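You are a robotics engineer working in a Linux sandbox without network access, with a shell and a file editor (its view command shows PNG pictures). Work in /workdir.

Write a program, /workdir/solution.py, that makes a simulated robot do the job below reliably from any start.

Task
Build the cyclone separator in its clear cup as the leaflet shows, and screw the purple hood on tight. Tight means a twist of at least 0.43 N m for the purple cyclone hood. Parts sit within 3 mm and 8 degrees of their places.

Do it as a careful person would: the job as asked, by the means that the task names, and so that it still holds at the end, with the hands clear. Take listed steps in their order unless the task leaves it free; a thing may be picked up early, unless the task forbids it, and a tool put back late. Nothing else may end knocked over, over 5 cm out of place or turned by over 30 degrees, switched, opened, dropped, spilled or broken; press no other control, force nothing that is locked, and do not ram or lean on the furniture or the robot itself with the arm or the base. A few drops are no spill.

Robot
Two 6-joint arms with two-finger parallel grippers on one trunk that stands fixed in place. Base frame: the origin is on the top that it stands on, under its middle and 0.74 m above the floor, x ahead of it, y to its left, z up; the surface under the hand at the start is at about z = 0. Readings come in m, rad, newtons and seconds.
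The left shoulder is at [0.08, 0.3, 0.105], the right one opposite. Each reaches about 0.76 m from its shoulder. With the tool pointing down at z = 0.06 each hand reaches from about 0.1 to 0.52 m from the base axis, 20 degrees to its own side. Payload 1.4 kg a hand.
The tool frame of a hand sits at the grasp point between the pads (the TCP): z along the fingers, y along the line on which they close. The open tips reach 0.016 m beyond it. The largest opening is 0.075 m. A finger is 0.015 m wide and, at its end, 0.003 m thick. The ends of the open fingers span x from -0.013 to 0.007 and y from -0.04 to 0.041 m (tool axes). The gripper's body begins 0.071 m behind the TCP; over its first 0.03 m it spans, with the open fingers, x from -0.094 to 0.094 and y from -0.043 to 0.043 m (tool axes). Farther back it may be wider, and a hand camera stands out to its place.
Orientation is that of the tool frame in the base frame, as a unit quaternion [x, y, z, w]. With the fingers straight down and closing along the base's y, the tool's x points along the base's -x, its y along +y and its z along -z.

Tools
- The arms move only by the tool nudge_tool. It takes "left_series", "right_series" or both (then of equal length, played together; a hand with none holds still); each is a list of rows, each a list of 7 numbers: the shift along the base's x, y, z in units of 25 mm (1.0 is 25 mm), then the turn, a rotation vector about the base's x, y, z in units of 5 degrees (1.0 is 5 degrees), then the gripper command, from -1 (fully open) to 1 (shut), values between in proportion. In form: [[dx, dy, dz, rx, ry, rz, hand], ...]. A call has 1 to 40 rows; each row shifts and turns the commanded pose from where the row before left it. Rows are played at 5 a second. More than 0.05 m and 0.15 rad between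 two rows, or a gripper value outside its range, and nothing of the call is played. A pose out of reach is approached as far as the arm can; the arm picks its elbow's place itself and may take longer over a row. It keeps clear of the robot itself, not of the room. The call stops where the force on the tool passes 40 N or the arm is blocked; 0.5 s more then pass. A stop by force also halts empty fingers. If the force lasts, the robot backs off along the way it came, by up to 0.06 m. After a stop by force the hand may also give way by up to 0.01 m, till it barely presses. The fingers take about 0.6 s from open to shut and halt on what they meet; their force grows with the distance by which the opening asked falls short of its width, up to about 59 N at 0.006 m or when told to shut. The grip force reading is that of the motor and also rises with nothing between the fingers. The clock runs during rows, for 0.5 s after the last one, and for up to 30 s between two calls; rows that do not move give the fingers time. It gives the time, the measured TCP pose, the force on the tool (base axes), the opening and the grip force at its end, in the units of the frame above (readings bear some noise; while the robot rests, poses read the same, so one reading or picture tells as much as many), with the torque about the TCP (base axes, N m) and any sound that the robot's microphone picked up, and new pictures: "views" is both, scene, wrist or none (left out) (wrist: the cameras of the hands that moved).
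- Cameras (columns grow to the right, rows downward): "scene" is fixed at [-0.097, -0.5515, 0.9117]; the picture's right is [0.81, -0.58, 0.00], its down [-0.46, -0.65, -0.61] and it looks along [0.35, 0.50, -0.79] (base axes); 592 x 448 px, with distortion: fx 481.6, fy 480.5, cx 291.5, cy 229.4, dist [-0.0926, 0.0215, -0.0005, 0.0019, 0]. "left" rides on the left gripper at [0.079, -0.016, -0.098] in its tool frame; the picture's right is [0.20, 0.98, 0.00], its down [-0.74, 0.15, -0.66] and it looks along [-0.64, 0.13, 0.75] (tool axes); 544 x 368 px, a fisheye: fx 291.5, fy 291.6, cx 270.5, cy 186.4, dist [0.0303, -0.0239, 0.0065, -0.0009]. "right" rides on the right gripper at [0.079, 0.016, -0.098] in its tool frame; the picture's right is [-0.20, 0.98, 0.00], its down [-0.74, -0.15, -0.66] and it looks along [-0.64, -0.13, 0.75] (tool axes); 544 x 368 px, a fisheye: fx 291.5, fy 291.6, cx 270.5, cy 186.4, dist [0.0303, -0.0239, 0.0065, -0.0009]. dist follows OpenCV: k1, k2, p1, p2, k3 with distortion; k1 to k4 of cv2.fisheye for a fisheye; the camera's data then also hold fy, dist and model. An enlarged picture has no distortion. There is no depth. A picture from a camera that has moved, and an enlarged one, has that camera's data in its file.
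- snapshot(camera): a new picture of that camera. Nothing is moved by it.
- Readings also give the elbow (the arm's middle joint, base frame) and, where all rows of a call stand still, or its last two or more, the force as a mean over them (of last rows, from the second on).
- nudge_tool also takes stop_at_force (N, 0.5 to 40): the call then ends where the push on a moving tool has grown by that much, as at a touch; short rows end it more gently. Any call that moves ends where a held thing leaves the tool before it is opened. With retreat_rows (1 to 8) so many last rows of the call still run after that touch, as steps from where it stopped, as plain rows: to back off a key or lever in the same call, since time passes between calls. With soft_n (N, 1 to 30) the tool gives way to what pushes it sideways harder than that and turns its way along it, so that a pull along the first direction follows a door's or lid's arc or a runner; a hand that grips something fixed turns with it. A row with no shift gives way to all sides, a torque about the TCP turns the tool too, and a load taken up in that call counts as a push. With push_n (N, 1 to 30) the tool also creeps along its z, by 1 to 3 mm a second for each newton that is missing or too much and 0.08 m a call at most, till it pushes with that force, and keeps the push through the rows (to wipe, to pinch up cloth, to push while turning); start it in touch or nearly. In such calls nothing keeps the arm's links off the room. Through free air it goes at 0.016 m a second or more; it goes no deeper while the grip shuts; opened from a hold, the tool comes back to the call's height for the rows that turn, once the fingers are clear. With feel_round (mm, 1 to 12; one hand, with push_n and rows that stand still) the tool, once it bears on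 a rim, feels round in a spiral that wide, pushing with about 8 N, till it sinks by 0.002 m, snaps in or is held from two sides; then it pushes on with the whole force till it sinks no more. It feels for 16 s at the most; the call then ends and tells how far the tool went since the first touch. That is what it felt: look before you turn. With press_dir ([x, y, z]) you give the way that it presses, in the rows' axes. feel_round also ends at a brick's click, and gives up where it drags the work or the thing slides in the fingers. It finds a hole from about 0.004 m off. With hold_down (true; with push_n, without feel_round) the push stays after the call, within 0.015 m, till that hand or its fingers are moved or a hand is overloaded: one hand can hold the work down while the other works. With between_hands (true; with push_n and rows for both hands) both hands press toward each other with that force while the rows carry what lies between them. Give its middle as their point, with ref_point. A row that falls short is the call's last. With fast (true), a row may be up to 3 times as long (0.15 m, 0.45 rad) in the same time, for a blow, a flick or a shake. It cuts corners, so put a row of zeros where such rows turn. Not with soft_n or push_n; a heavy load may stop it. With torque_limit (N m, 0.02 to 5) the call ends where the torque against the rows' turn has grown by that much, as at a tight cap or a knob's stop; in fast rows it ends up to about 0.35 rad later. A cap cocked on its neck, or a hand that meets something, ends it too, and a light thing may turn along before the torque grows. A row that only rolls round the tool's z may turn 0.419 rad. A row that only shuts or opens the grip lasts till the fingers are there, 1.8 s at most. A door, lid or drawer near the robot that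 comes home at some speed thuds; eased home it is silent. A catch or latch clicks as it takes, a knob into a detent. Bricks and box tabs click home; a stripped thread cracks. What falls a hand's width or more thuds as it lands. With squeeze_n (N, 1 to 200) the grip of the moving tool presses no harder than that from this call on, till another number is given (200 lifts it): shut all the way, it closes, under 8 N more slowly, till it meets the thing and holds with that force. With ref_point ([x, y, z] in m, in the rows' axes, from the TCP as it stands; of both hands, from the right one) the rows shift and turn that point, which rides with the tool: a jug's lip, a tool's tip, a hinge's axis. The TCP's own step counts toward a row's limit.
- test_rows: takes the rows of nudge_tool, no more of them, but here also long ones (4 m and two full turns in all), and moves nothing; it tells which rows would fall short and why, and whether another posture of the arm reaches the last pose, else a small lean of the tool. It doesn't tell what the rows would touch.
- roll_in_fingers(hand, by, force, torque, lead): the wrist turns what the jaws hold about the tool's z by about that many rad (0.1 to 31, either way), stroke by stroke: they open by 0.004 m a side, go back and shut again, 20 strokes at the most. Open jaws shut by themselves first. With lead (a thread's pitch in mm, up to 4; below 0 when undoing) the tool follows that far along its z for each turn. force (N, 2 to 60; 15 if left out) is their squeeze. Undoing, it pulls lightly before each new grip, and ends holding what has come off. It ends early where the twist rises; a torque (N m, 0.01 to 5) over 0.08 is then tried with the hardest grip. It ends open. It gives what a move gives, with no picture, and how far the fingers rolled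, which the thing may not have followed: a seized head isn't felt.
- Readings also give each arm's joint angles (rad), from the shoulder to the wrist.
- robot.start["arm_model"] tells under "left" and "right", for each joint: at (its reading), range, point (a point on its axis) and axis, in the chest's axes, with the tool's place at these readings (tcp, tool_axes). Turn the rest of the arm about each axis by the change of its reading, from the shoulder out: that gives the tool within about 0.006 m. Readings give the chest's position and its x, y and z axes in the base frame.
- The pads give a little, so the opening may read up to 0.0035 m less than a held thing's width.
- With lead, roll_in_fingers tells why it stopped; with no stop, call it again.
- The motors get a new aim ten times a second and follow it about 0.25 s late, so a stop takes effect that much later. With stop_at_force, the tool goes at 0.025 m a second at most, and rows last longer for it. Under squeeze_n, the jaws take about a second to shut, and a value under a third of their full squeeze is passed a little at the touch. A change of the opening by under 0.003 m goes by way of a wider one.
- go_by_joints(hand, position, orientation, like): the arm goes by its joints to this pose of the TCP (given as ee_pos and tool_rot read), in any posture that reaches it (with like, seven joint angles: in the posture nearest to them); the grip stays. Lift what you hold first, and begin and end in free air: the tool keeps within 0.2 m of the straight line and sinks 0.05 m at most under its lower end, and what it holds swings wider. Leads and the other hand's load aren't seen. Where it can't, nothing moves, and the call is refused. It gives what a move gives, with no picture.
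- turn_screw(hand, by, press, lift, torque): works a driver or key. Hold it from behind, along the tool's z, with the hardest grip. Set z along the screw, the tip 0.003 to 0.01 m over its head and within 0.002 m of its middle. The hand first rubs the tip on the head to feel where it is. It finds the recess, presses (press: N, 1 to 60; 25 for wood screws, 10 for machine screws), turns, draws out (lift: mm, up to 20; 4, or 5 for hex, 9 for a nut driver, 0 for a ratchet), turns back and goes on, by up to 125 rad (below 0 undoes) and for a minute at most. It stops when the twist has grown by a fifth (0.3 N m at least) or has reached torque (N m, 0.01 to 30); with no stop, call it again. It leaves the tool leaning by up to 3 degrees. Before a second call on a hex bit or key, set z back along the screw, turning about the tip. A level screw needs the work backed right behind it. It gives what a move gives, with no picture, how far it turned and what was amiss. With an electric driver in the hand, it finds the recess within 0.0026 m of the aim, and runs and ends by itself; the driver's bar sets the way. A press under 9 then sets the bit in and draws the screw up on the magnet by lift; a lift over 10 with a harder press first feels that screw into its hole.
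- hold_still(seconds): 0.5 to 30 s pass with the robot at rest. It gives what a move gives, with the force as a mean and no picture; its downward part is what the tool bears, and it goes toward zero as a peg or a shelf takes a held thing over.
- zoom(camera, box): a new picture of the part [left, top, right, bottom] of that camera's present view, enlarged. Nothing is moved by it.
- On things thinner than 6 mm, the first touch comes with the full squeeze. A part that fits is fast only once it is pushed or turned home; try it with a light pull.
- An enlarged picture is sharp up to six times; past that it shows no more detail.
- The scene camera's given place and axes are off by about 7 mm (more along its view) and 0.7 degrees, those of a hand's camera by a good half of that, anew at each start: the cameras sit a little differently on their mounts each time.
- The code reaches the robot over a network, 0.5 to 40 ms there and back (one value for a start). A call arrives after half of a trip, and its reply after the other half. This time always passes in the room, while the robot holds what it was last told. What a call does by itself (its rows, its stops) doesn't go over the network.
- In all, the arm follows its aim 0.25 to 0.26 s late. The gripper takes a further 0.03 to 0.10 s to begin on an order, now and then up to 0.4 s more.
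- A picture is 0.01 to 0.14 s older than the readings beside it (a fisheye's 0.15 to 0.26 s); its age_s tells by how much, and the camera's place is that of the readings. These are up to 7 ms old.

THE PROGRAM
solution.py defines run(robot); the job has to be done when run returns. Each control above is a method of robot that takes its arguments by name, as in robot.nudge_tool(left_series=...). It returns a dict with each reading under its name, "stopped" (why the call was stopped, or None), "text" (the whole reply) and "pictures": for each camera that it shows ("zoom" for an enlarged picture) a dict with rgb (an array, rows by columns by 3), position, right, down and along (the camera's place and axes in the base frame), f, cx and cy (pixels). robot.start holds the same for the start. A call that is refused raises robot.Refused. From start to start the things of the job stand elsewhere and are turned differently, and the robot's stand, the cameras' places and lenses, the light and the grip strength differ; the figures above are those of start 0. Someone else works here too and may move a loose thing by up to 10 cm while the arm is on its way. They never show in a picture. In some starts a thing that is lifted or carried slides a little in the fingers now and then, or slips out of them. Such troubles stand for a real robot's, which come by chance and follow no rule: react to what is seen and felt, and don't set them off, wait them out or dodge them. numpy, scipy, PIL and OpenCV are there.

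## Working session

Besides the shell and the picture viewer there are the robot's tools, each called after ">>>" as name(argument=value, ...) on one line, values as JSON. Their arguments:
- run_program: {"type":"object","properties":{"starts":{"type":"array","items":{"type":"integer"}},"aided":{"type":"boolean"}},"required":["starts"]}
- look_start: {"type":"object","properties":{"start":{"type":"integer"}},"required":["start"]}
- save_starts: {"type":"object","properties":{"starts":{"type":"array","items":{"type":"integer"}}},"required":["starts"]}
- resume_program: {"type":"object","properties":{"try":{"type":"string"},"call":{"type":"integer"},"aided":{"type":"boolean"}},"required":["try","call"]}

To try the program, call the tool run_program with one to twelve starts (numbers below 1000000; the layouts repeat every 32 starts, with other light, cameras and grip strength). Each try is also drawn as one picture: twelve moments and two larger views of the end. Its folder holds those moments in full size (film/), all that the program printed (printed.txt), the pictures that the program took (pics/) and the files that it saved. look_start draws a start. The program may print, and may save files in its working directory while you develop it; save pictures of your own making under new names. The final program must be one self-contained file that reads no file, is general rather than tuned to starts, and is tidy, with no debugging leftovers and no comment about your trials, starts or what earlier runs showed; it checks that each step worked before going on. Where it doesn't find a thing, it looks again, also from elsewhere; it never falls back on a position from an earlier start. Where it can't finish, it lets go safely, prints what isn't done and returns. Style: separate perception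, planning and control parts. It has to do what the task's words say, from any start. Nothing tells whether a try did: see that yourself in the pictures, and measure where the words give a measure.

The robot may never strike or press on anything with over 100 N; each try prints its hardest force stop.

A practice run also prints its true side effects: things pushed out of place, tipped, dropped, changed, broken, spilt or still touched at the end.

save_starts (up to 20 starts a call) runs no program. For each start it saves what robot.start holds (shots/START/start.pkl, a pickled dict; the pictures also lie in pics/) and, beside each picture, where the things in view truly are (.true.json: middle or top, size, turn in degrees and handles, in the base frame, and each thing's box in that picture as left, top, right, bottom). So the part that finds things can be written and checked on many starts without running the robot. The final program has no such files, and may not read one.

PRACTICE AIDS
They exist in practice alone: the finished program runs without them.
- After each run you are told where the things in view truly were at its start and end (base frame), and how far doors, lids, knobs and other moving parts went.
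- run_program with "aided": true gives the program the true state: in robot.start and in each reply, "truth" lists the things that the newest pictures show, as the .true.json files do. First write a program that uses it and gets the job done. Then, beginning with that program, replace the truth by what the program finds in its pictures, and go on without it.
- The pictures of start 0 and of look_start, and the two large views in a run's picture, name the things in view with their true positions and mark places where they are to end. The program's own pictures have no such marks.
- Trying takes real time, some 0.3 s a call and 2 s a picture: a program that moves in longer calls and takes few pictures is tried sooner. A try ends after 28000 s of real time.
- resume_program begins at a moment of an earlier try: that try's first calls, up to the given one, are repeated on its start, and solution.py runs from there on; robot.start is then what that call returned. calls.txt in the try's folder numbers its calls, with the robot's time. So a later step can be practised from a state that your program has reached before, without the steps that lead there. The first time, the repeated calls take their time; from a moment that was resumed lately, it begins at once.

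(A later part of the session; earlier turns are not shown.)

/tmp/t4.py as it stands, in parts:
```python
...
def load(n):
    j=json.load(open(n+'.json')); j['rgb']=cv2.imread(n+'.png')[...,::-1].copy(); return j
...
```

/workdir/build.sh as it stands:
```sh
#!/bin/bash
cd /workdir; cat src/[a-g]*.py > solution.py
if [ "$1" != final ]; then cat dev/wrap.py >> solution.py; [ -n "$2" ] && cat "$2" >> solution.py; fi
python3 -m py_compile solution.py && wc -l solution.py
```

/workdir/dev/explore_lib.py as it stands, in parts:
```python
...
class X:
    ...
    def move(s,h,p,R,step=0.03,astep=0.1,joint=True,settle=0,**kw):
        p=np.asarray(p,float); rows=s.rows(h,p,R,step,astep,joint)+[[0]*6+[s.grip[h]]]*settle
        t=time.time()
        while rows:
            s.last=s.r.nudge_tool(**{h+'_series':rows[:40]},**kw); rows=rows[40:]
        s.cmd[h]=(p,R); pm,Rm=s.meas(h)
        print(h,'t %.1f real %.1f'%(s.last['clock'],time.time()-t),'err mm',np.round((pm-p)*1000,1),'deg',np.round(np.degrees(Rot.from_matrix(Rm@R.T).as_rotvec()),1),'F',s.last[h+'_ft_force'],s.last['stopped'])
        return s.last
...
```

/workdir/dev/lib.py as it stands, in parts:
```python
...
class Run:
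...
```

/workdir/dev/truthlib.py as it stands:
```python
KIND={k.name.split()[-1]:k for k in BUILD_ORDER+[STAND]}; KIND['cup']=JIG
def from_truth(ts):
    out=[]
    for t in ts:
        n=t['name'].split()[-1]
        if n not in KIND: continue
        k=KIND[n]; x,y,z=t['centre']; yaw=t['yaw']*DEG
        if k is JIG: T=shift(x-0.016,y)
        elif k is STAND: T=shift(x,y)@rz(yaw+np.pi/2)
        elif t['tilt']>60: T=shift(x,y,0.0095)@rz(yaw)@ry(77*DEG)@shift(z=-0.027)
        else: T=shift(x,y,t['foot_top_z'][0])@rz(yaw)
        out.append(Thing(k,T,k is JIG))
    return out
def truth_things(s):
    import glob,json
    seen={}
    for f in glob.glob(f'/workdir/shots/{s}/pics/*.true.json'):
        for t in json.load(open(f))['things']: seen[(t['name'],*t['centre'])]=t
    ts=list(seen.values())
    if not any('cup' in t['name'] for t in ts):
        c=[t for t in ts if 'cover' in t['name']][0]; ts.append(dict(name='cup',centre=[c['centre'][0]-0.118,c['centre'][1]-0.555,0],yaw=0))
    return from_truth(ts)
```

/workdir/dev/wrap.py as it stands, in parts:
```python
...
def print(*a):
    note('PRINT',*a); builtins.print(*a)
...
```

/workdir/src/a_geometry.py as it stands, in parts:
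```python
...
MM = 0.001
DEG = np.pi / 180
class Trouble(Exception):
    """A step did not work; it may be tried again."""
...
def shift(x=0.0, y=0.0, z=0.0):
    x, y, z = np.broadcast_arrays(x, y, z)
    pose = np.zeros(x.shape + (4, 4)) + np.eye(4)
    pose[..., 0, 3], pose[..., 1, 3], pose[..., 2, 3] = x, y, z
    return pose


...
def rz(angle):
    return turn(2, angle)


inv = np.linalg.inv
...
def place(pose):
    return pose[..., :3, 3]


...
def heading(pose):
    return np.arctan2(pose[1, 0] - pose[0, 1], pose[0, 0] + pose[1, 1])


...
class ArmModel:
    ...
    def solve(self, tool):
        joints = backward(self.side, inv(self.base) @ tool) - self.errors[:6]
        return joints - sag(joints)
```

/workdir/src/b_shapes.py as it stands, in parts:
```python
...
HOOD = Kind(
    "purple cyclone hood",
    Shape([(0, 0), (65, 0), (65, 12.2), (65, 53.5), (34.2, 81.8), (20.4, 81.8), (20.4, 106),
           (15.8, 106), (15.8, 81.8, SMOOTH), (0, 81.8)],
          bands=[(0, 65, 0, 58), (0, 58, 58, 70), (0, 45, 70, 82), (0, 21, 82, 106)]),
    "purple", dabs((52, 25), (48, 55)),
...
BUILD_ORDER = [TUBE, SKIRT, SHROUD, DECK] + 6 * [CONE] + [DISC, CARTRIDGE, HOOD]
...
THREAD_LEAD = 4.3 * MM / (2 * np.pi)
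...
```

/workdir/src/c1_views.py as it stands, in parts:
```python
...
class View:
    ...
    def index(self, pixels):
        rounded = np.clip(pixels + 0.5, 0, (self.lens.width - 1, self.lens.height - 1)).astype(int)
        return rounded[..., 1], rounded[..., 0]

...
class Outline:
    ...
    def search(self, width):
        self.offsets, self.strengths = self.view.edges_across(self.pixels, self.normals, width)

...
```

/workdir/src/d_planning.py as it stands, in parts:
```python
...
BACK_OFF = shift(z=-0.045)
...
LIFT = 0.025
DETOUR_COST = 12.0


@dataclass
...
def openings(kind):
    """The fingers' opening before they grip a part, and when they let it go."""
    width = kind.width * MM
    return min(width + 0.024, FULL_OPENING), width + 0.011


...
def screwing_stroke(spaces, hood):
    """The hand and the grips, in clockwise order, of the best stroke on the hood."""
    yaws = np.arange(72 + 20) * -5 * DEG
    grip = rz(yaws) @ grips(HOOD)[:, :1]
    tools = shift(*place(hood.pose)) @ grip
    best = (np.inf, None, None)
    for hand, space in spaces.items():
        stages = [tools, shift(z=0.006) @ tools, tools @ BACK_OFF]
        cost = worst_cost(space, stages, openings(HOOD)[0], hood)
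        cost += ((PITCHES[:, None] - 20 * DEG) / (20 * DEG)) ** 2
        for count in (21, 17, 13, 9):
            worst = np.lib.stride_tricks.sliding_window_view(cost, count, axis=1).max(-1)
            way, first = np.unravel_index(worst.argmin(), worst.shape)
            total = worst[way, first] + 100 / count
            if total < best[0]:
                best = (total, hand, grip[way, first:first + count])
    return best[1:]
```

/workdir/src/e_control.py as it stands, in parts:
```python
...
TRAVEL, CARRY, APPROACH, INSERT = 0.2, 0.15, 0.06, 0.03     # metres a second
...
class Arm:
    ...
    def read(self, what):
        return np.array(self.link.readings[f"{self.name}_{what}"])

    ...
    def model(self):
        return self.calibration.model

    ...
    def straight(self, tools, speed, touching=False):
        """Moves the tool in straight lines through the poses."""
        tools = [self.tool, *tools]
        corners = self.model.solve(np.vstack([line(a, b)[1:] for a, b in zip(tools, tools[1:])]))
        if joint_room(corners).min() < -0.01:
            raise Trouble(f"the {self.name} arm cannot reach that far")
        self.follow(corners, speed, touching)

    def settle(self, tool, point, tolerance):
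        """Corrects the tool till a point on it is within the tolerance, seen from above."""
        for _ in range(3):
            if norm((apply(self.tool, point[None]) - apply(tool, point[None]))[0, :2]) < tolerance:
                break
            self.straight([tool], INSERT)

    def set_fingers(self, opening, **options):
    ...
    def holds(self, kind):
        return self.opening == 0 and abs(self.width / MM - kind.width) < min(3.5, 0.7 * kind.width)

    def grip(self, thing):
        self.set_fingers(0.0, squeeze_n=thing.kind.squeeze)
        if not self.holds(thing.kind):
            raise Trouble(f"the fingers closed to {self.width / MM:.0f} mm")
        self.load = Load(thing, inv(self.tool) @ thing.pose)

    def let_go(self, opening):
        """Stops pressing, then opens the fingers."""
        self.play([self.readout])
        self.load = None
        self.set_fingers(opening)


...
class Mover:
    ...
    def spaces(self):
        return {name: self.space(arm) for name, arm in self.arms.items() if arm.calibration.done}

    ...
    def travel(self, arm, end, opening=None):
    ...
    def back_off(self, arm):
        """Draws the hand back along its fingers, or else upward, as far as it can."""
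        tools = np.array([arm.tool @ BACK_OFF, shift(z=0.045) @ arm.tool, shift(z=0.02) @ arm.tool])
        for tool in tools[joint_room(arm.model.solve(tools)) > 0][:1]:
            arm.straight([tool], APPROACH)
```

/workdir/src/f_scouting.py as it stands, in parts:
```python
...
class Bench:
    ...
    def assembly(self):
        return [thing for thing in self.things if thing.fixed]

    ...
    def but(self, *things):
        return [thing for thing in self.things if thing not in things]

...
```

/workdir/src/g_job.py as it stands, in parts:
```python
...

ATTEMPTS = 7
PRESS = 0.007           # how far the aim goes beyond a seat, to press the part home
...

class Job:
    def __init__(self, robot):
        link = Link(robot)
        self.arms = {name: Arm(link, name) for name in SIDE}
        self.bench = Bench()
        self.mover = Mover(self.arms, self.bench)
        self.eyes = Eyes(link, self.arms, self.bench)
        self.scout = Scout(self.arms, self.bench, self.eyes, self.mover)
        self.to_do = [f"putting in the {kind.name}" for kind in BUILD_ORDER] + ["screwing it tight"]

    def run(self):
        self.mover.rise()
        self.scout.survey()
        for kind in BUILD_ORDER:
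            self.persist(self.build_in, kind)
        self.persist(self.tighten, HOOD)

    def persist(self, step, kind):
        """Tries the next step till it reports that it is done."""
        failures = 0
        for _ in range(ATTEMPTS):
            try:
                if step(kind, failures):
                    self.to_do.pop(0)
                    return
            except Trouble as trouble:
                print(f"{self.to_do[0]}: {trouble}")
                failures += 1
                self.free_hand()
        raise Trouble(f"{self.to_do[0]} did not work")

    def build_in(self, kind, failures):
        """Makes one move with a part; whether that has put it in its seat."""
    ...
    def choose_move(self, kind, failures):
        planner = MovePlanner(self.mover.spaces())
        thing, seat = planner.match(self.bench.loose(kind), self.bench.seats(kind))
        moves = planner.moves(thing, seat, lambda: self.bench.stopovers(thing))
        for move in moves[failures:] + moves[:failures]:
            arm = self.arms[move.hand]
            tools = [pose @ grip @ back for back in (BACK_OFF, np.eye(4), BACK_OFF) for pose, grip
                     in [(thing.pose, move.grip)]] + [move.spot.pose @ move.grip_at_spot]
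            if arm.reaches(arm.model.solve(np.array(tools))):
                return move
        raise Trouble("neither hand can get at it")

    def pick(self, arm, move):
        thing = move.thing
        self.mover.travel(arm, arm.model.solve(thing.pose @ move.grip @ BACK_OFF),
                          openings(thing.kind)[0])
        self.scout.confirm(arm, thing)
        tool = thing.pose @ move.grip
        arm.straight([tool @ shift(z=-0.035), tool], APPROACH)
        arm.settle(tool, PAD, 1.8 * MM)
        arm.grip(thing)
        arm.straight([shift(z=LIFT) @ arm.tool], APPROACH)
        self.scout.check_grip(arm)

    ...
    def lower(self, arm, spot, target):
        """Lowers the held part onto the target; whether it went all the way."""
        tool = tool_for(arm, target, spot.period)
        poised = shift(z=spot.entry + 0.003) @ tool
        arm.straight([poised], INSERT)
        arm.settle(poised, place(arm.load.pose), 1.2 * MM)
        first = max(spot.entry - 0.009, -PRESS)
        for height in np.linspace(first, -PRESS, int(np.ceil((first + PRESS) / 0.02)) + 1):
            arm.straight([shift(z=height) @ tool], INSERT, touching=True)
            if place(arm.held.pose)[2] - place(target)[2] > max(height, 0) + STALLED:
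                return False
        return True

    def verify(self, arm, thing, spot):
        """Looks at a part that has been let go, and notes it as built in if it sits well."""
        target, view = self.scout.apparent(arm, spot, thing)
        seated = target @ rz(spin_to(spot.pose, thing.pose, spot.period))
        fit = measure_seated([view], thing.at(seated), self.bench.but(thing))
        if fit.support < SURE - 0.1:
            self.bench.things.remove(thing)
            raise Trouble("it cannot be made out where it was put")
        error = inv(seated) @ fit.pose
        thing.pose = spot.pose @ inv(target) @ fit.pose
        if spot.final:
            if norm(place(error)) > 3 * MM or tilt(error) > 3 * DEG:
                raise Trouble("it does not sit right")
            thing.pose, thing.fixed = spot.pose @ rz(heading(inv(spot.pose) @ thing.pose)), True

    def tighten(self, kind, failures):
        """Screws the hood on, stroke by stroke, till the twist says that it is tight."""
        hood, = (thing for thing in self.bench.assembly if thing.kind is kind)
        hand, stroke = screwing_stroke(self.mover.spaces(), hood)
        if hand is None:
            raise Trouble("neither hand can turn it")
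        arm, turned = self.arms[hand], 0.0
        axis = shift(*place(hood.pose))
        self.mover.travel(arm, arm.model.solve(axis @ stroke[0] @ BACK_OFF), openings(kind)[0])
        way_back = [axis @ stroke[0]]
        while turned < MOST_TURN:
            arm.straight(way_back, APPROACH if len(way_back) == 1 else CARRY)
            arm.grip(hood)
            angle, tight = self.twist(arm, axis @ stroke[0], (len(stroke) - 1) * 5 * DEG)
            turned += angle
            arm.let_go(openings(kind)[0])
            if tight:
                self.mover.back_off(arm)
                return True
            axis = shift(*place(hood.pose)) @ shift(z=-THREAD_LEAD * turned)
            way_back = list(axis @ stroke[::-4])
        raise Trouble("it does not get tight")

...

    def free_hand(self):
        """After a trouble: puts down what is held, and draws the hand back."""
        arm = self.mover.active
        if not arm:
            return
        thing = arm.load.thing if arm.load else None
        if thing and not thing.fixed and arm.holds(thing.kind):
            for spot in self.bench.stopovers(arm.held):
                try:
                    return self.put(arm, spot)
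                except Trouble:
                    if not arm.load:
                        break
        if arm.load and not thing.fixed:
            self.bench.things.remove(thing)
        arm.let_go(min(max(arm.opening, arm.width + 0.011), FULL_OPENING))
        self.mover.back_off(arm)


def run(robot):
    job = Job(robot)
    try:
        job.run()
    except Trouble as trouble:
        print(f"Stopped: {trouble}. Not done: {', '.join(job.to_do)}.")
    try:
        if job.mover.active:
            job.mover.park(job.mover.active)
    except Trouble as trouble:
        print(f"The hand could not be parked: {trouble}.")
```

```bash
cd /workdir; sed -n '/#231/,$p' runs/024_start32/notes.txt | cut -c1-140 | awk '{$2=$2; print}' | sed 's/ at \[/ [/' | cut -c1-120; python3 - <<'EOF'
exec(open('/workdir/dev/lib.py').read())
R=Run(24); print([t for t in R.views[-1]['truth'] if 'hood' in t['name']])
EOF
```

```text
416.1 #231 measure_seated v191 0.1s hood sup 0.60 n 420 moved [-0.1 -0.9 0.7 -0.1 -0.2 -0.0] err[-0.2 -0.7 1.2] tilt 0.2
420.9 r v0.20 [239 -481 271] err [1.7 1.8 3.3 -0.7 -1.1 0.1] F [1 1 1] Mz -0.02 w 51.3
424.5 l v0.20 [257 42 221] err [-0.4 -0.7 -1.2 -0.1 0.0 -0.0] F [0 1 0] Mz -0.07 w 64.6
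426.4 l v0.06 [282 45 184] err [-0.6 0.1 -0.9 0.1 -0.3 -0.1] F [0 -2 1] Mz 0.03 w 64.6
430.6 l v0.06T [282 48 184] err [-1.0 0.5 5.3 -0.4 -0.3 -0.3] F [-0 -1 2] Mz 0.11 w 40.1
433.5 l v0.06T [283 50 183] err [-1.0 0.5 5.0 -0.4 -0.4 0.5] F [-1 -0 3] Mz 0.11 w 40.1
436.4 l v0.06T [285 51 183] err [-1.2 -0.4 4.9 -0.6 -0.0 0.5] F [-2 1 3] Mz 0.11 w 40.1
439.3 l v0.06T [287 52 183] err [-1.4 -0.4 4.9 -0.9 0.1 0.6] F [-2 0 0] Mz 0.09 w 40.1
442.2 l v0.06T [289 52 182] err [-2.3 -1.2 4.0 -0.6 0.4 0.8] F [-2 1 1] Mz 0.11 w 40.1
449.2 l v0.15 [282 45 184] err [-1.2 -0.4 -0.6 -0.0 -0.1 -0.2] F [-0 1 -1] Mz 0.02 w 64.1
453.4 l v0.06T [281 49 183] err [-1.8 0.9 5.7 -0.2 -0.5 0.3] F [-1 -1 4] Mz 0.06 w 40.2
456.3 l v0.06T [282 51 183] err [-2.0 0.7 5.4 -0.4 -0.4 1.0] F [-2 0 3] Mz 0.14 w 40.2
459.4 l v0.06T [284 52 182] err [-1.8 0.6 4.7 -0.5 0.0 0.7] F [-3 1 1] Mz 0.06 w 40.0
462.3 l v0.06T [287 53 181] err [-1.7 -0.0 4.3 -0.5 0.3 0.8] F [-3 2 0] Mz 0.15 w 40.0
465.2 l v0.06T [291 53 182] err [-0.4 -0.3 4.9 -0.5 0.5 0.3] F [-3 1 0] Mz 0.09 w 40.0
472.2 l v0.15 [282 46 182] err [-1.0 0.6 -1.2 0.2 0.1 -0.1] F [-0 1 -1] Mz -0.02 w 64.0
476.4 l v0.06T [281 49 182] err [-2.2 1.5 6.0 -0.4 -0.4 -0.0] F [-0 -2 5] Mz 0.05 w 39.1
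479.3 l v0.06T [282 51 181] err [-2.8 1.1 5.1 -0.3 -0.4 0.6] F [0 -2 5] Mz 0.03 w 39.1
482.2 l v0.06T [284 53 180] err [-2.1 0.8 4.4 -0.3 -0.1 1.1] F [-1 1 2] Mz 0.06 w 39.1
485.3 l v0.06T [287 54 181] err [-1.9 0.9 4.7 -0.4 -0.1 1.3] F [-1 1 1] Mz 0.04 w 39.1
488.4 l v0.06T [290 54 180] err [-1.5 0.5 4.0 -0.6 0.1 0.7] F [-2 -0 -0] Mz 0.07 w 39.1
495.4 l v0.15 [282 45 182] err [-0.8 -0.1 0.3 0.3 -0.0 -0.0] F [1 1 -2] Mz 0.00 w 64.2
499.6 l v0.06T [283 49 181] err [-0.7 1.0 6.6 -0.2 -0.9 0.0] F [-1 -2 5] Mz 0.06 w 40.4
502.5 l v0.06T [283 51 180] err [-0.9 0.7 5.7 -0.2 -0.5 0.5] F [-2 -1 2] Mz 0.10 w 40.4
505.4 l v0.06T [285 52 180] err [-1.3 0.1 5.3 -0.4 -0.4 0.6] F [-3 1 0] Mz 0.09 w 40.4
508.3 l v0.06T [288 52 180] err [-0.7 -0.5 5.3 -0.6 -0.1 0.5] F [-2 1 0] Mz 0.04 w 40.4
511.2 l v0.06T [290 53 180] err [-1.3 -0.4 4.8 -0.8 -0.0 0.3] F [-3 2 0] Mz 0.07 w 40.4
518.2 l v0.15 [282 45 181] err [-0.8 -0.3 0.5 -0.2 -0.4 0.1] F [-0 2 -1] Mz -0.02 w 64.3
522.4 l v0.06T [282 48 180] err [-1.6 0.8 6.2 -0.3 -0.5 0.7] F [-0 -1 5] Mz 0.04 w 40.7
525.3 l v0.06T [283 51 179] err [-1.7 0.9 5.8 -0.7 -0.1 2.2] F [-1 -1 4] Mz 0.43 w 40.7
527.6 l v0.06T [284 52 179] err [-1.2 0.9 5.8 -1.0 0.2 3.3] F [-3 -2 6] Mz 0.71 w 40.8
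531.4 l v0.06 [263 69 217] err [-1.3 -0.1 0.2 0.2 0.2 0.0] F [1 1 -1] Mz -0.02 w 64.3
534.9 l v0.20 [239 456 278] err [-2.1 1.1 2.4 0.5 -0.2 -0.0] F [1 0 -1] Mz 0.04 w 64.3
534.9 END real 1814
[{'name': 'purple cyclone hood', 'centre': [0.292, 0.065, 0.138], 'size': [0.13, 0.13, 0.106], 'yaw': -82.0, 'tilt': 0, 'foot_top_z': [0.085, 0.191]}]
```

```bash
cd /workdir; python3 - <<'EOF'
s=open('src/g_job.py').read()
a=s.index('ATTEMPTS = 7'); b=s.index('class Job:')
s=s[:a]+'''ATTEMPTS = 8
PRESS = 0.007           # how far the aim goes beyond a seat, to press the part home
STALLED = 0.0045        # a part that stays this much higher than its aim has caught on something
NUDGES = np.array([(0, 0), (0, 0), (1.5, 0), (-1.5, 0), (0, 1.5), (0, -1.5)]) * MM
TIGHT_TWIST = 0.58      # N m over the twist of free running; 0.43 is asked for
THREAD_STIFFNESS = 0.028 / DEG
LEAST_TURN, MOST_TURN = 270 * DEG, 1000 * DEG


class Screwing:
    """Turns the hood on its thread, stroke by stroke, and keeps count."""

    def __init__(self, hood):
        self.hood, self.turned, self.moments = hood, 0.0, []

    @property
    def lacking(self):
        """How much twist is still to come; the readings include the joints' friction."""
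        if not self.moments:
            return TIGHT_TWIST
        return TIGHT_TWIST + np.clip(np.median(self.moments), 0, 0.3) - self.moments[-1]

    def tools(self, grips):
        """Tool poses for grips on the hood, at the height that it has now come down to."""
        return shift(z=-THREAD_LEAD * self.turned) @ shift(*place(self.hood.pose)) @ grips

    def tighten(self, arm, stroke):
        """Clockwise strokes till the twist says that the hood is tight."""
        while self.lacking > 0.03:
            if self.turned > MOST_TURN:
                raise Trouble("it does not get tight")
            arm.grip(self.hood)
            angle, end = 0.0, STROKE_STEP * (len(stroke) - 1)
            while self.lacking > 0.03 and angle < end - DEG:
                step = min(np.clip(self.lacking / THREAD_STIFFNESS, 3 * DEG, 20 * DEG), end - angle)
                way = self.tools(rz(-angle - step * np.r_[0.5, 1]) @ stroke[0])
                arm.straight(shift(z=-PRESS) @ way, TRAVEL, touching=True)
                if not arm.holds(HOOD):
                    raise Trouble("the fingers have slipped off")
                angle, self.turned = angle + step, self.turned + step
                self.moments.append(arm.read("moment")[2])
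            arm.let_go(openings(HOOD)[0])
            if self.lacking > 0.03:
                arm.straight(self.tools(stroke[::-4]), TRAVEL)

    def undo(self, arm, stroke):
        """Strokes the other way, till the hood is off its thread."""
        for _ in range(int(self.turned / (STROKE_STEP * (len(stroke) - 1)) + 1.5)):
            arm.straight(self.tools(stroke[::4]), TRAVEL)
            arm.grip(self.hood)
            self.turned = max(0, self.turned - STROKE_STEP * (len(stroke) - 1))
            arm.straight(self.tools(stroke[::-4]), CARRY, touching=True)
            arm.let_go(openings(HOOD)[0])


'''+s[b:]
a=s.index('    def tighten(self, kind, failures):'); b=s.index('    def free_hand(self):')
s=s[:a]+'''    def screw_on(self, kind, failures):
        """Puts the hood on if need be, and screws it tight; takes it back if it jams."""
        if not self.screwing:
            if not self.build_in(kind, failures):
                return False
            self.screwing = Screwing(self.bench.assembly[-1])
        screwing = self.screwing
        hand, stroke = screwing_stroke(self.mover.spaces(), screwing.hood)
        if hand is None:
            raise Trouble("neither hand can turn it")
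        arm, start = self.arms[hand], screwing.tools(stroke[0])
        self.mover.travel(arm, arm.model.solve(start @ BACK_OFF), openings(kind)[0])
        arm.straight([start], APPROACH)
        screwing.tighten(arm, stroke)
        if screwing.turned < LEAST_TURN:
            screwing.undo(arm, stroke)
            screwing.hood.fixed, self.screwing = False, None
            raise Trouble("it jams before it is down")
        self.mover.back_off(arm)
        return True

'''+s[b:]
s=s.replace('''        self.to_do = [f"putting in the {kind.name}" for kind in BUILD_ORDER] + ["screwing it tight"]
''','''        self.to_do, self.screwing = list(BUILD_ORDER), None
''')
s=s.replace('''        for kind in BUILD_ORDER:
            self.persist(self.build_in, kind)
        self.persist(self.tighten, HOOD)
''','''        while self.to_do:
            self.persist(self.screw_on if self.to_do[0] is HOOD else self.build_in, self.to_do[0])
            self.to_do.pop(0)
''')
s=s.replace('''                if step(kind, failures):
                    self.to_do.pop(0)
                    return
''','''                if step(kind, failures):
                    return
''')
s=s.replace('''print(f"{self.to_do[0]}: {trouble}")''','''print(f"The {kind.name}: {trouble}.")''')
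s=s.replace('''raise Trouble(f"{self.to_do[0]} did not work")''','''raise Trouble(f"the {kind.name} could not be put in its place")''')
s=s.replace('''            tools = [pose @ grip @ back for back in (BACK_OFF, np.eye(4), BACK_OFF) for pose, grip
                     in [(thing.pose, move.grip)]] + [move.spot.pose @ move.grip_at_spot]
''','''            tool = thing.pose @ move.grip
            tools = [tool @ BACK_OFF, tool, tool @ BACK_OFF, move.spot.pose @ move.grip_at_spot]
''')
s=s.replace('''                return False
        return True

    def verify''','''                return False
        arm.settle(shift(z=-0.002) @ tool, place(arm.load.pose), 1.0 * MM)
        return True

    def verify''')
s=s.replace('''thing.pose, thing.fixed = spot.pose @ rz(heading(inv(spot.pose) @ thing.pose)), True
''','''thing.pose, thing.fixed = spot.pose @ rz(heading(inv(spot.pose) @ thing.pose)), True
            self.bench.things = self.bench.but(thing) + [thing]
''')
s=s.replace('''        print(f"Stopped: {trouble}. Not done: {', '.join(job.to_do)}.")''','''        names = ", ".join(dict.fromkeys(kind.name for kind in job.to_do))
        print(f"Stopped: {trouble}. Not done: {names}; the hood is not screwed tight.")''')
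open('src/g_job.py','w').write(s)
s=open('src/d_planning.py').read()
s=s.replace("yaws = np.arange(72 + 20) * -5 * DEG","yaws = -np.arange(72 + 20) * STROKE_STEP")
s=s.replace("DETOUR_COST = 12.0\n","DETOUR_COST = 12.0\nSTROKE_STEP = 5 * DEG\n")
open('src/d_planning.py','w').write(s)
s=open('src/e_control.py').read()
s=s.replace('''            self.straight([tool], INSERT)
''','''            self.straight([tool], INSERT, touching=True)
''') if 0 else s
open('src/e_control.py','w').write(s)
EOF
cat > notes.sh <<'EOF'
#!/bin/bash
# compact digest of a run: notes.sh RUN [all]
f=$(ls -d /workdir/runs/$(printf %03d $1)_*)/notes.txt
grep -E 'measure_(loose|held|seated|assembly)|PRINT|== |>>|END|test_rows|LEFT' $f | sed 's/measure_//; s/ v[0-9]* [0-9.]*s//; s/ real / r/' | cut -c1-${2:-150}
EOF
chmod +x notes.sh; cat > dev/digest.py <<'EOF'
"""one-screen summary of dev runs"""
import sys,glob,re
for n in sys.argv[1:]:
    d=sorted(glob.glob('/workdir/runs/%03d_*'%int(n)))[-1]; L=open(d+'/notes.txt').read().split('\n'); print('#####',d.split('/')[-1])
    cur=''; 
    for l in L:
        t=l.split(); 
        if len(t)<2: continue
        s=None
        if '== calibrate' in l: s='cal resid '+l.split('resid')[1]
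        elif '== survey' in l: s=' '.join(t[:1]+t[2:])
        elif l.startswith('         ') and 'err' in l:
            e=[abs(float(x)) for x in re.search(r'err\[(.*?)\]',l).group(1).split()]
            if max(e)>8: s=l.strip()
        elif 'choose_move' in l: m=re.search(r'(\w+) (left|right) cost (\S+) pitch (\S+) final (\w)',l); print(cur) if cur else 0; cur='%s %s %s c%s p%s%s'%(t[0],m.group(1),m.group(2)[0],m.group(3),m.group(4),'' if m.group(5)=='T' else ' STOPOVER')
        elif re.search('measure_(loose|held|seated|assembly)',l):
            m=re.search(r'#(\d+) measure_(\w).* sup (\S+)',l); e=re.search(r'err\[(.*?)\]',l); mv=re.search(r'move[ds] \[(.*?)\]',l)
            mv=[float(x) for x in mv.group(1).split()]; big=max(map(abs,mv[:3]))
            cur+=' |%s%s'%(m.group(2),m.group(3)[1:4])
            em=max(abs(float(x)) for x in e.group(1).split()) if e else 0
            if float(m.group(3))<0.52 and m.group(2)!='a' or em>3.5 or big>(6 if m.group(2)=='l' else 3): cur+='(#%s mv%s err%s)'%(m.group(1),mv,'['+e.group(1)+']' if e else '')
            if m.group(2)=='s': tr=re.search(r'true\[(.*?)\]',l); cur+=' '+(tr.group(1) if tr else '')
        elif '== lower' in l: cur+=' |%s z%s'%(t[-3][0],t[-1])
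        elif re.search('PRINT|>>|END|LEFT',l): s=l.strip()[:220]
        elif 'test_rows' in l: cur+=' |TR'
        if s:
            if cur: print(cur); cur=''
            print(s)
    mz=[re.search(r'Mz (\S+)',l).group(1) for l in L if 'v0.20T' in l]; print('Mz',len(mz),' '.join(mz[-8:]))
EOF
python3 dev/digest.py 24; ./build.sh dev
```

```text
##### 024_start32
cal resid  1.3 0.8 2.5 0.5 0.6 1.9
cal resid  0.8 1.1 0.9 1.3 3.4 0.3
64.4 survey 111s real 115 base [-2.6 -20.4 0.0] true offset [-1.6 -19.3 0.0 0.0 0.0 -0.5]
64.4 TUBE l c0.3 p20 |l.80 |h.76 |h.80 |a.75 |T z0.5 |a.72 |s.83 292 64 48
93.3 SKIRT l c0.4 p20 |l.83 |h.83 |h.82 |a.72 |T z-0.6 |a.71 |s.78 293 64 59
118.8 SHROUD l c0.1 p20 |l.74 |h.77 |h.78 |a.70 |T z0.3 |a.63 |s.73 292 64 84
145.1 DECK l c0.3 p20 |l.81 |h.76 |h.74 |a.63 |T z0.3 |a.59 |s.80 292 63 102
168.8 CONE l c0.2 p25 |l.72 |h.65 |h.64 |a.65 |T z-0.7 |a.66 |s.82 292 28 95
193.6 CONE l c0.2 p20 |l.62 |h.71 |h.63 |a.62 |T z-0.5 |a.61 |s.78 262 80 95 |TR |TR |TR |TR |TR |TR |TR |TR |TR |TR |TR
220.6 CONE l c1.2 p25 |l.71 |h.65 |h.65 |a.64 |T z-0.5 |a.59 |s.82 322 80 95
248.5 CONE l c7.8 p30 |l.72 |h.66 |h.65 |a.55 |T z-0.2 |a.55 |s.77 292 98 95 |TR |TR |TR
273.6 CONE r c10.5 p45 |l.65 |h.73 |h.71 |a.58 |T z-0.2 |a.60 |s.75 263 48 95
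304.5 CONE r c19.0 p15 |l.69 |h.63 |h.62 |a.56 |T z0.9 |a.57 |s.78 323 48 95
335.2 DISC r c0.4 p20 |l.72 |h.72 |h.69 |a.61 |T z0.4 |a.67 |s.71 294 65 131
359.8 CARTRIDGE r c1.3 p25 |l.75 |h.70 |h.70 |a.53 |T z0.8 |a.50 |s.73 295 66 141
389.8 HOOD r c0.5 p25 |l.66 |h.61 |h.56 |a.00 |T z0.5 |a.00 |s.60 292 65 138
534.9 END real 1814
Mz 0 
2334 solution.py
```

>>> run_program(starts=[33,34,35,36], aided=true)

```text
start 33: the program ran to its end; ended at 470 s after 592 calls; force stops 0; side effects: none; picture: runs/025_start33/film.png
truly, at the start (base frame, m): grey dust tube middle [0.121, 0.157, 0.034], turned 168.0 degrees; orange dust skirt middle [0.305, 0.355, 0.014], turned -91.0 degrees; mesh shroud middle [0.427, 0.204, 0.025], turned 89.0 degrees; white cone deck middle [0.513, 0.387, 0.01], turned -168.0 degrees; yellow cyclone cone middle [0.175, -0.056, 0.027], turned 97.0 degrees; yellow cyclone cone middle [0.143, -0.105, 0.027], turned -144.0 degrees; yellow cyclone cone middle [0.385, -0.05, 0.027], turned -128.0 degrees; yellow cyclone cone middle [0.455, 0.013, 0.027], turned 110.0 degrees; yellow cyclone cone middle [0.224, -0.223, 0.027], turned -16.0 degrees; yellow cyclone cone middle [0.207, -0.099, 0.027], turned -172.0 degrees; blue vortex disc middle [0.41, -0.153, 0.018], turned 11.0 degrees; small pleated cartridge middle [0.354, -0.299, 0.015], turned -63.0 degrees; purple cyclone hood middle [0.578, -0.291, 0.053], turned -22.0 degrees; cone stand middle [0.282, -0.13, 0.02], turned -90.0 degrees; clear cyclone cup middle [0.308, 0.065, 0.049], turned -90.0 degrees; cyclone leaflet middle [0.636, 0.065, 0.133], turned -90.0 degrees
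truly, at the end (base frame, m): orange dust skirt middle [0.293, 0.066, 0.059], turned -151.0 degrees; mesh shroud middle [0.292, 0.065, 0.084], turned 60.0 degrees; white cone deck middle [0.291, 0.065, 0.102], turned 150.0 degrees; yellow cyclone cone middle [0.322, 0.047, 0.095], turned 141.0 degrees; yellow cyclone cone middle [0.261, 0.082, 0.095], turned -102.0 degrees; yellow cyclone cone middle [0.26, 0.047, 0.095], turned 107.0 degrees; yellow cyclone cone middle [0.292, 0.099, 0.095], turned 87.0 degrees; yellow cyclone cone middle [0.291, 0.029, 0.095], turned -36.0 degrees; yellow cyclone cone middle [0.321, 0.081, 0.095], turned -133.0 degrees; blue vortex disc middle [0.41, -0.153, 0.018], turned 11.0 degrees; small pleated cartridge middle [0.354, -0.299, 0.015], turned -63.0 degrees; purple cyclone hood middle [0.578, -0.291, 0.053], turned -22.0 degrees; cone stand middle [0.281, -0.132, 0.02], turned -90.0 degrees; bearing block middle [0.247, 0.652, 0.022], turned -90.0 degrees; bearing block middle [0.247, 0.588, 0.022], turned -90.0 degrees
The yellow cyclone cone: the left arm was stopped: stopped in row 5 (left hand): the held thing left the tool; the commanded pose is now the measured one.
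The yellow cyclone cone: it does not sit right.
The yellow cyclone cone: it cannot be put in as it is held.
The yellow cyclone cone: the fingers closed to 30 mm.
The yellow cyclone cone: it cannot be put in as it is held.
The yellow cyclone cone: the fingers closed to 30 mm.
Stopped: the right arm fell short. Not done: yellow cyclone cone, blue vortex disc, small pleated cartridge, purple cyclone hood; the hood is not screwed tight.
end; to do: 4 real 975

start 34: the program ran to its end; ended at 175 s after 336 calls; force stops 0; side effects: none; picture: runs/025_start34/film.png
truly, at the start (base frame, m): grey dust tube middle [0.133, 0.027, 0.034], turned 92.0 degrees; orange dust skirt middle [0.24, 0.099, 0.014], turned -98.0 degrees; mesh shroud middle [0.427, 0.089, 0.025], turned -82.0 degrees; white cone deck middle [0.522, 0.261, 0.01], turned -39.0 degrees; yellow cyclone cone middle [0.285, -0.187, 0.027], turned 34.0 degrees; yellow cyclone cone middle [0.459, -0.015, 0.027], turned -103.0 degrees; yellow cyclone cone middle [0.475, -0.088, 0.027], turned 109.0 degrees; yellow cyclone cone middle [0.165, -0.13, 0.027], turned 50.0 degrees; yellow cyclone cone middle [0.203, -0.2, 0.027], turned -154.0 degrees; yellow cyclone cone middle [0.134, -0.247, 0.027], turned -110.0 degrees; blue vortex disc middle [0.419, -0.262, 0.018], turned -92.0 degrees; small pleated cartridge middle [0.251, -0.46, 0.015], turned 22.0 degrees; purple cyclone hood middle [0.438, -0.408, 0.053], turned 90.0 degrees; cone stand middle [0.282, -0.28, 0.02], turned -90.0 degrees; clear turbo brush cover middle [0.426, 0.47, 0.029], turned -90.0 degrees; red comb middle [0.302, 0.47, 0.024], turned -90.0 degrees
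truly, at the end (base frame, m): grey dust tube middle [0.293, -0.085, 0.048], turned 61.0 degrees; orange dust skirt middle [0.293, -0.085, 0.059], turned -127.0 degrees; mesh shroud middle [0.292, -0.085, 0.084], turned -81.0 degrees; white cone deck middle [0.522, 0.261, 0.01], turned -39.0 degrees; yellow cyclone cone middle [0.285, -0.187, 0.027], turned 34.0 degrees; yellow cyclone cone middle [0.459, -0.015, 0.027], turned -103.0 degrees; yellow cyclone cone middle [0.475, -0.088, 0.027], turned 109.0 degrees; yellow cyclone cone middle [0.165, -0.13, 0.027], turned 50.0 degrees; yellow cyclone cone middle [0.203, -0.2, 0.027], turned -154.0 degrees; yellow cyclone cone middle [0.134, -0.247, 0.027], turned -110.0 degrees; blue vortex disc middle [0.419, -0.262, 0.018], turned -92.0 degrees; small pleated cartridge middle [0.251, -0.46, 0.015], turned 22.0 degrees; purple cyclone hood middle [0.438, -0.408, 0.053], turned 90.0 degrees; cone stand middle [0.282, -0.28, 0.02], turned -90.0 degrees
The white cone deck: neither hand can get at it.
The white cone deck: neither hand can get at it.
The white cone deck: neither hand can get at it.
The white cone deck: neither hand can get at it.
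The white cone deck: neither hand can get at it.
The white cone deck: neither hand can get at it.
The white cone deck: neither hand can get at it.
The white cone deck: neither hand can get at it.
Stopped: the white cone deck could not be put in its place. Not done: white cone deck, yellow cyclone cone, blue vortex disc, small pleated cartridge, purple cyclone hood; the hood is not screwed tight.
end; to do: 10 real 344

start 35: the program ran to its end; ended at 531 s after 567 calls; force stops 0; side effects: none; picture: runs/025_start35/film.png
truly, at the start (base frame, m): grey dust tube middle [0.327, 0.025, 0.034], turned 104.0 degrees; orange dust skirt middle [0.182, 0.111, 0.014], turned -179.0 degrees; mesh shroud middle [0.458, 0.053, 0.025], turned -87.0 degrees; white cone deck middle [0.449, 0.196, 0.01], turned -93.0 degrees; yellow cyclone cone middle [0.468, -0.098, 0.027], turned 21.0 degrees; yellow cyclone cone middle [0.159, -0.08, 0.027], turned 69.0 degrees; yellow cyclone cone middle [0.333, -0.483, 0.027], turned -73.0 degrees; yellow cyclone cone middle [0.441, -0.18, 0.027], turned 83.0 degrees; yellow cyclone cone middle [0.254, 0.026, 0.027], turned 12.0 degrees; yellow cyclone cone middle [0.39, -0.437, 0.027], turned 19.0 degrees; blue vortex disc middle [0.41, -0.277, 0.018], turned -3.0 degrees; small pleated cartridge middle [0.14, -0.484, 0.015], turned 50.0 degrees; purple cyclone hood middle [0.545, -0.478, 0.053], turned 52.0 degrees; clear turbo brush cover middle [0.426, 0.42, 0.029], turned -90.0 degrees; cone stand middle [0.282, -0.33, 0.02], turned -90.0 degrees; red comb middle [0.302, 0.42, 0.024], turned -90.0 degrees
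truly, at the end (base frame, m): grey dust tube middle [0.293, -0.135, 0.048], turned 83.0 degrees; orange dust skirt middle [0.293, -0.134, 0.059], turned 140.0 degrees; mesh shroud middle [0.293, -0.134, 0.084], turned -118.0 degrees; white cone deck middle [0.294, -0.134, 0.102], turned -90.0 degrees; yellow cyclone cone middle [0.263, -0.117, 0.095], turned 81.0 degrees; yellow cyclone cone middle [0.324, -0.116, 0.095], turned 20.0 degrees; yellow cyclone cone middle [0.324, -0.151, 0.095], turned -73.0 degrees; yellow cyclone cone middle [0.294, -0.169, 0.095], turned 52.0 degrees; yellow cyclone cone middle [0.264, -0.152, 0.095], turned 71.0 degrees; blue vortex disc middle [0.294, -0.134, 0.131], turned 30.0 degrees; small pleated cartridge middle [0.295, -0.134, 0.141], turned 179.0 degrees; purple cyclone hood middle [0.292, -0.135, 0.132], turned 20.0 degrees; cone stand middle [0.282, -0.33, 0.02], turned -90.0 degrees; clear cyclone cup middle [0.308, -0.135, 0.049], turned -91.0 degrees
The yellow cyclone cone: it cannot be put in as it is held.
end; to do: 0 real 1560

start 36: the program ran to its end; ended at 552 s after 582 calls; force stops 0; side effects: none; picture: runs/025_start36/film.png
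truly, at the start (base frame, m): grey dust tube middle [0.144, 0.154, 0.034], turned 90.0 degrees; orange dust skirt middle [0.248, 0.291, 0.014], turned 44.0 degrees; mesh shroud middle [0.429, 0.132, 0.025], turned -88.0 degrees; white cone deck middle [0.427, 0.344, 0.01], turned -16.0 degrees; yellow cyclone cone middle [0.199, 0.07, 0.027], turned 120.0 degrees; yellow cyclone cone middle [0.167, -0.1, 0.01], turned 14.0 degrees; yellow cyclone cone middle [0.326, 0.098, 0.027], turned 30.0 degrees; yellow cyclone cone middle [0.442, -0.126, 0.027], turned -158.0 degrees; yellow cyclone cone middle [0.189, -0.324, 0.027], turned -157.0 degrees; yellow cyclone cone middle [0.19, -0.06, 0.027], turned -38.0 degrees; blue vortex disc middle [0.422, -0.21, 0.018], turned -93.0 degrees; small pleated cartridge middle [0.374, -0.348, 0.015], turned 90.0 degrees; purple cyclone hood middle [0.537, -0.373, 0.053], turned -136.0 degrees; cone stand middle [0.216, -0.201, 0.02], turned -74.0 degrees; clear turbo brush cover middle [0.426, 0.52, 0.029], turned -90.0 degrees; red comb middle [0.302, 0.52, 0.024], turned -90.0 degrees
truly, at the end (base frame, m): grey dust tube middle [0.292, -0.034, 0.048], turned 70.0 degrees; orange dust skirt middle [0.292, -0.033, 0.059], turned 24.0 degrees; mesh shroud middle [0.293, -0.034, 0.084], turned -126.0 degrees; white cone deck middle [0.293, -0.035, 0.102], turned -89.0 degrees; yellow cyclone cone middle [0.323, -0.051, 0.095], turned 141.0 degrees; yellow cyclone cone middle [0.292, 0.0, 0.095], turned 180.0 degrees; yellow cyclone cone middle [0.322, -0.016, 0.095], turned -74.0 degrees; blue vortex disc middle [0.293, -0.034, 0.131], turned -29.0 degrees; small pleated cartridge middle [0.293, -0.033, 0.141], turned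 140.0 degrees; purple cyclone hood middle [0.292, -0.034, 0.132], turned -168.0 degrees; bearing block middle [0.247, 0.488, 0.022], turned -90.0 degrees; red comb middle [0.302, 0.52, 0.024], turned -90.0 degrees; comb board middle [0.272, 0.52, 0.011], turned -90.0 degrees; clear turbo brush cover middle [0.426, 0.52, 0.029], turned -90.0 degrees; cone stand middle [0.216, -0.201, 0.02], turned -74.0 degrees; turbo brush shell middle [0.308, 0.745, 0.026], turned -90.0 degrees
The yellow cyclone cone: it cannot be put in as it is held.
end; to do: 0 real 1622
```

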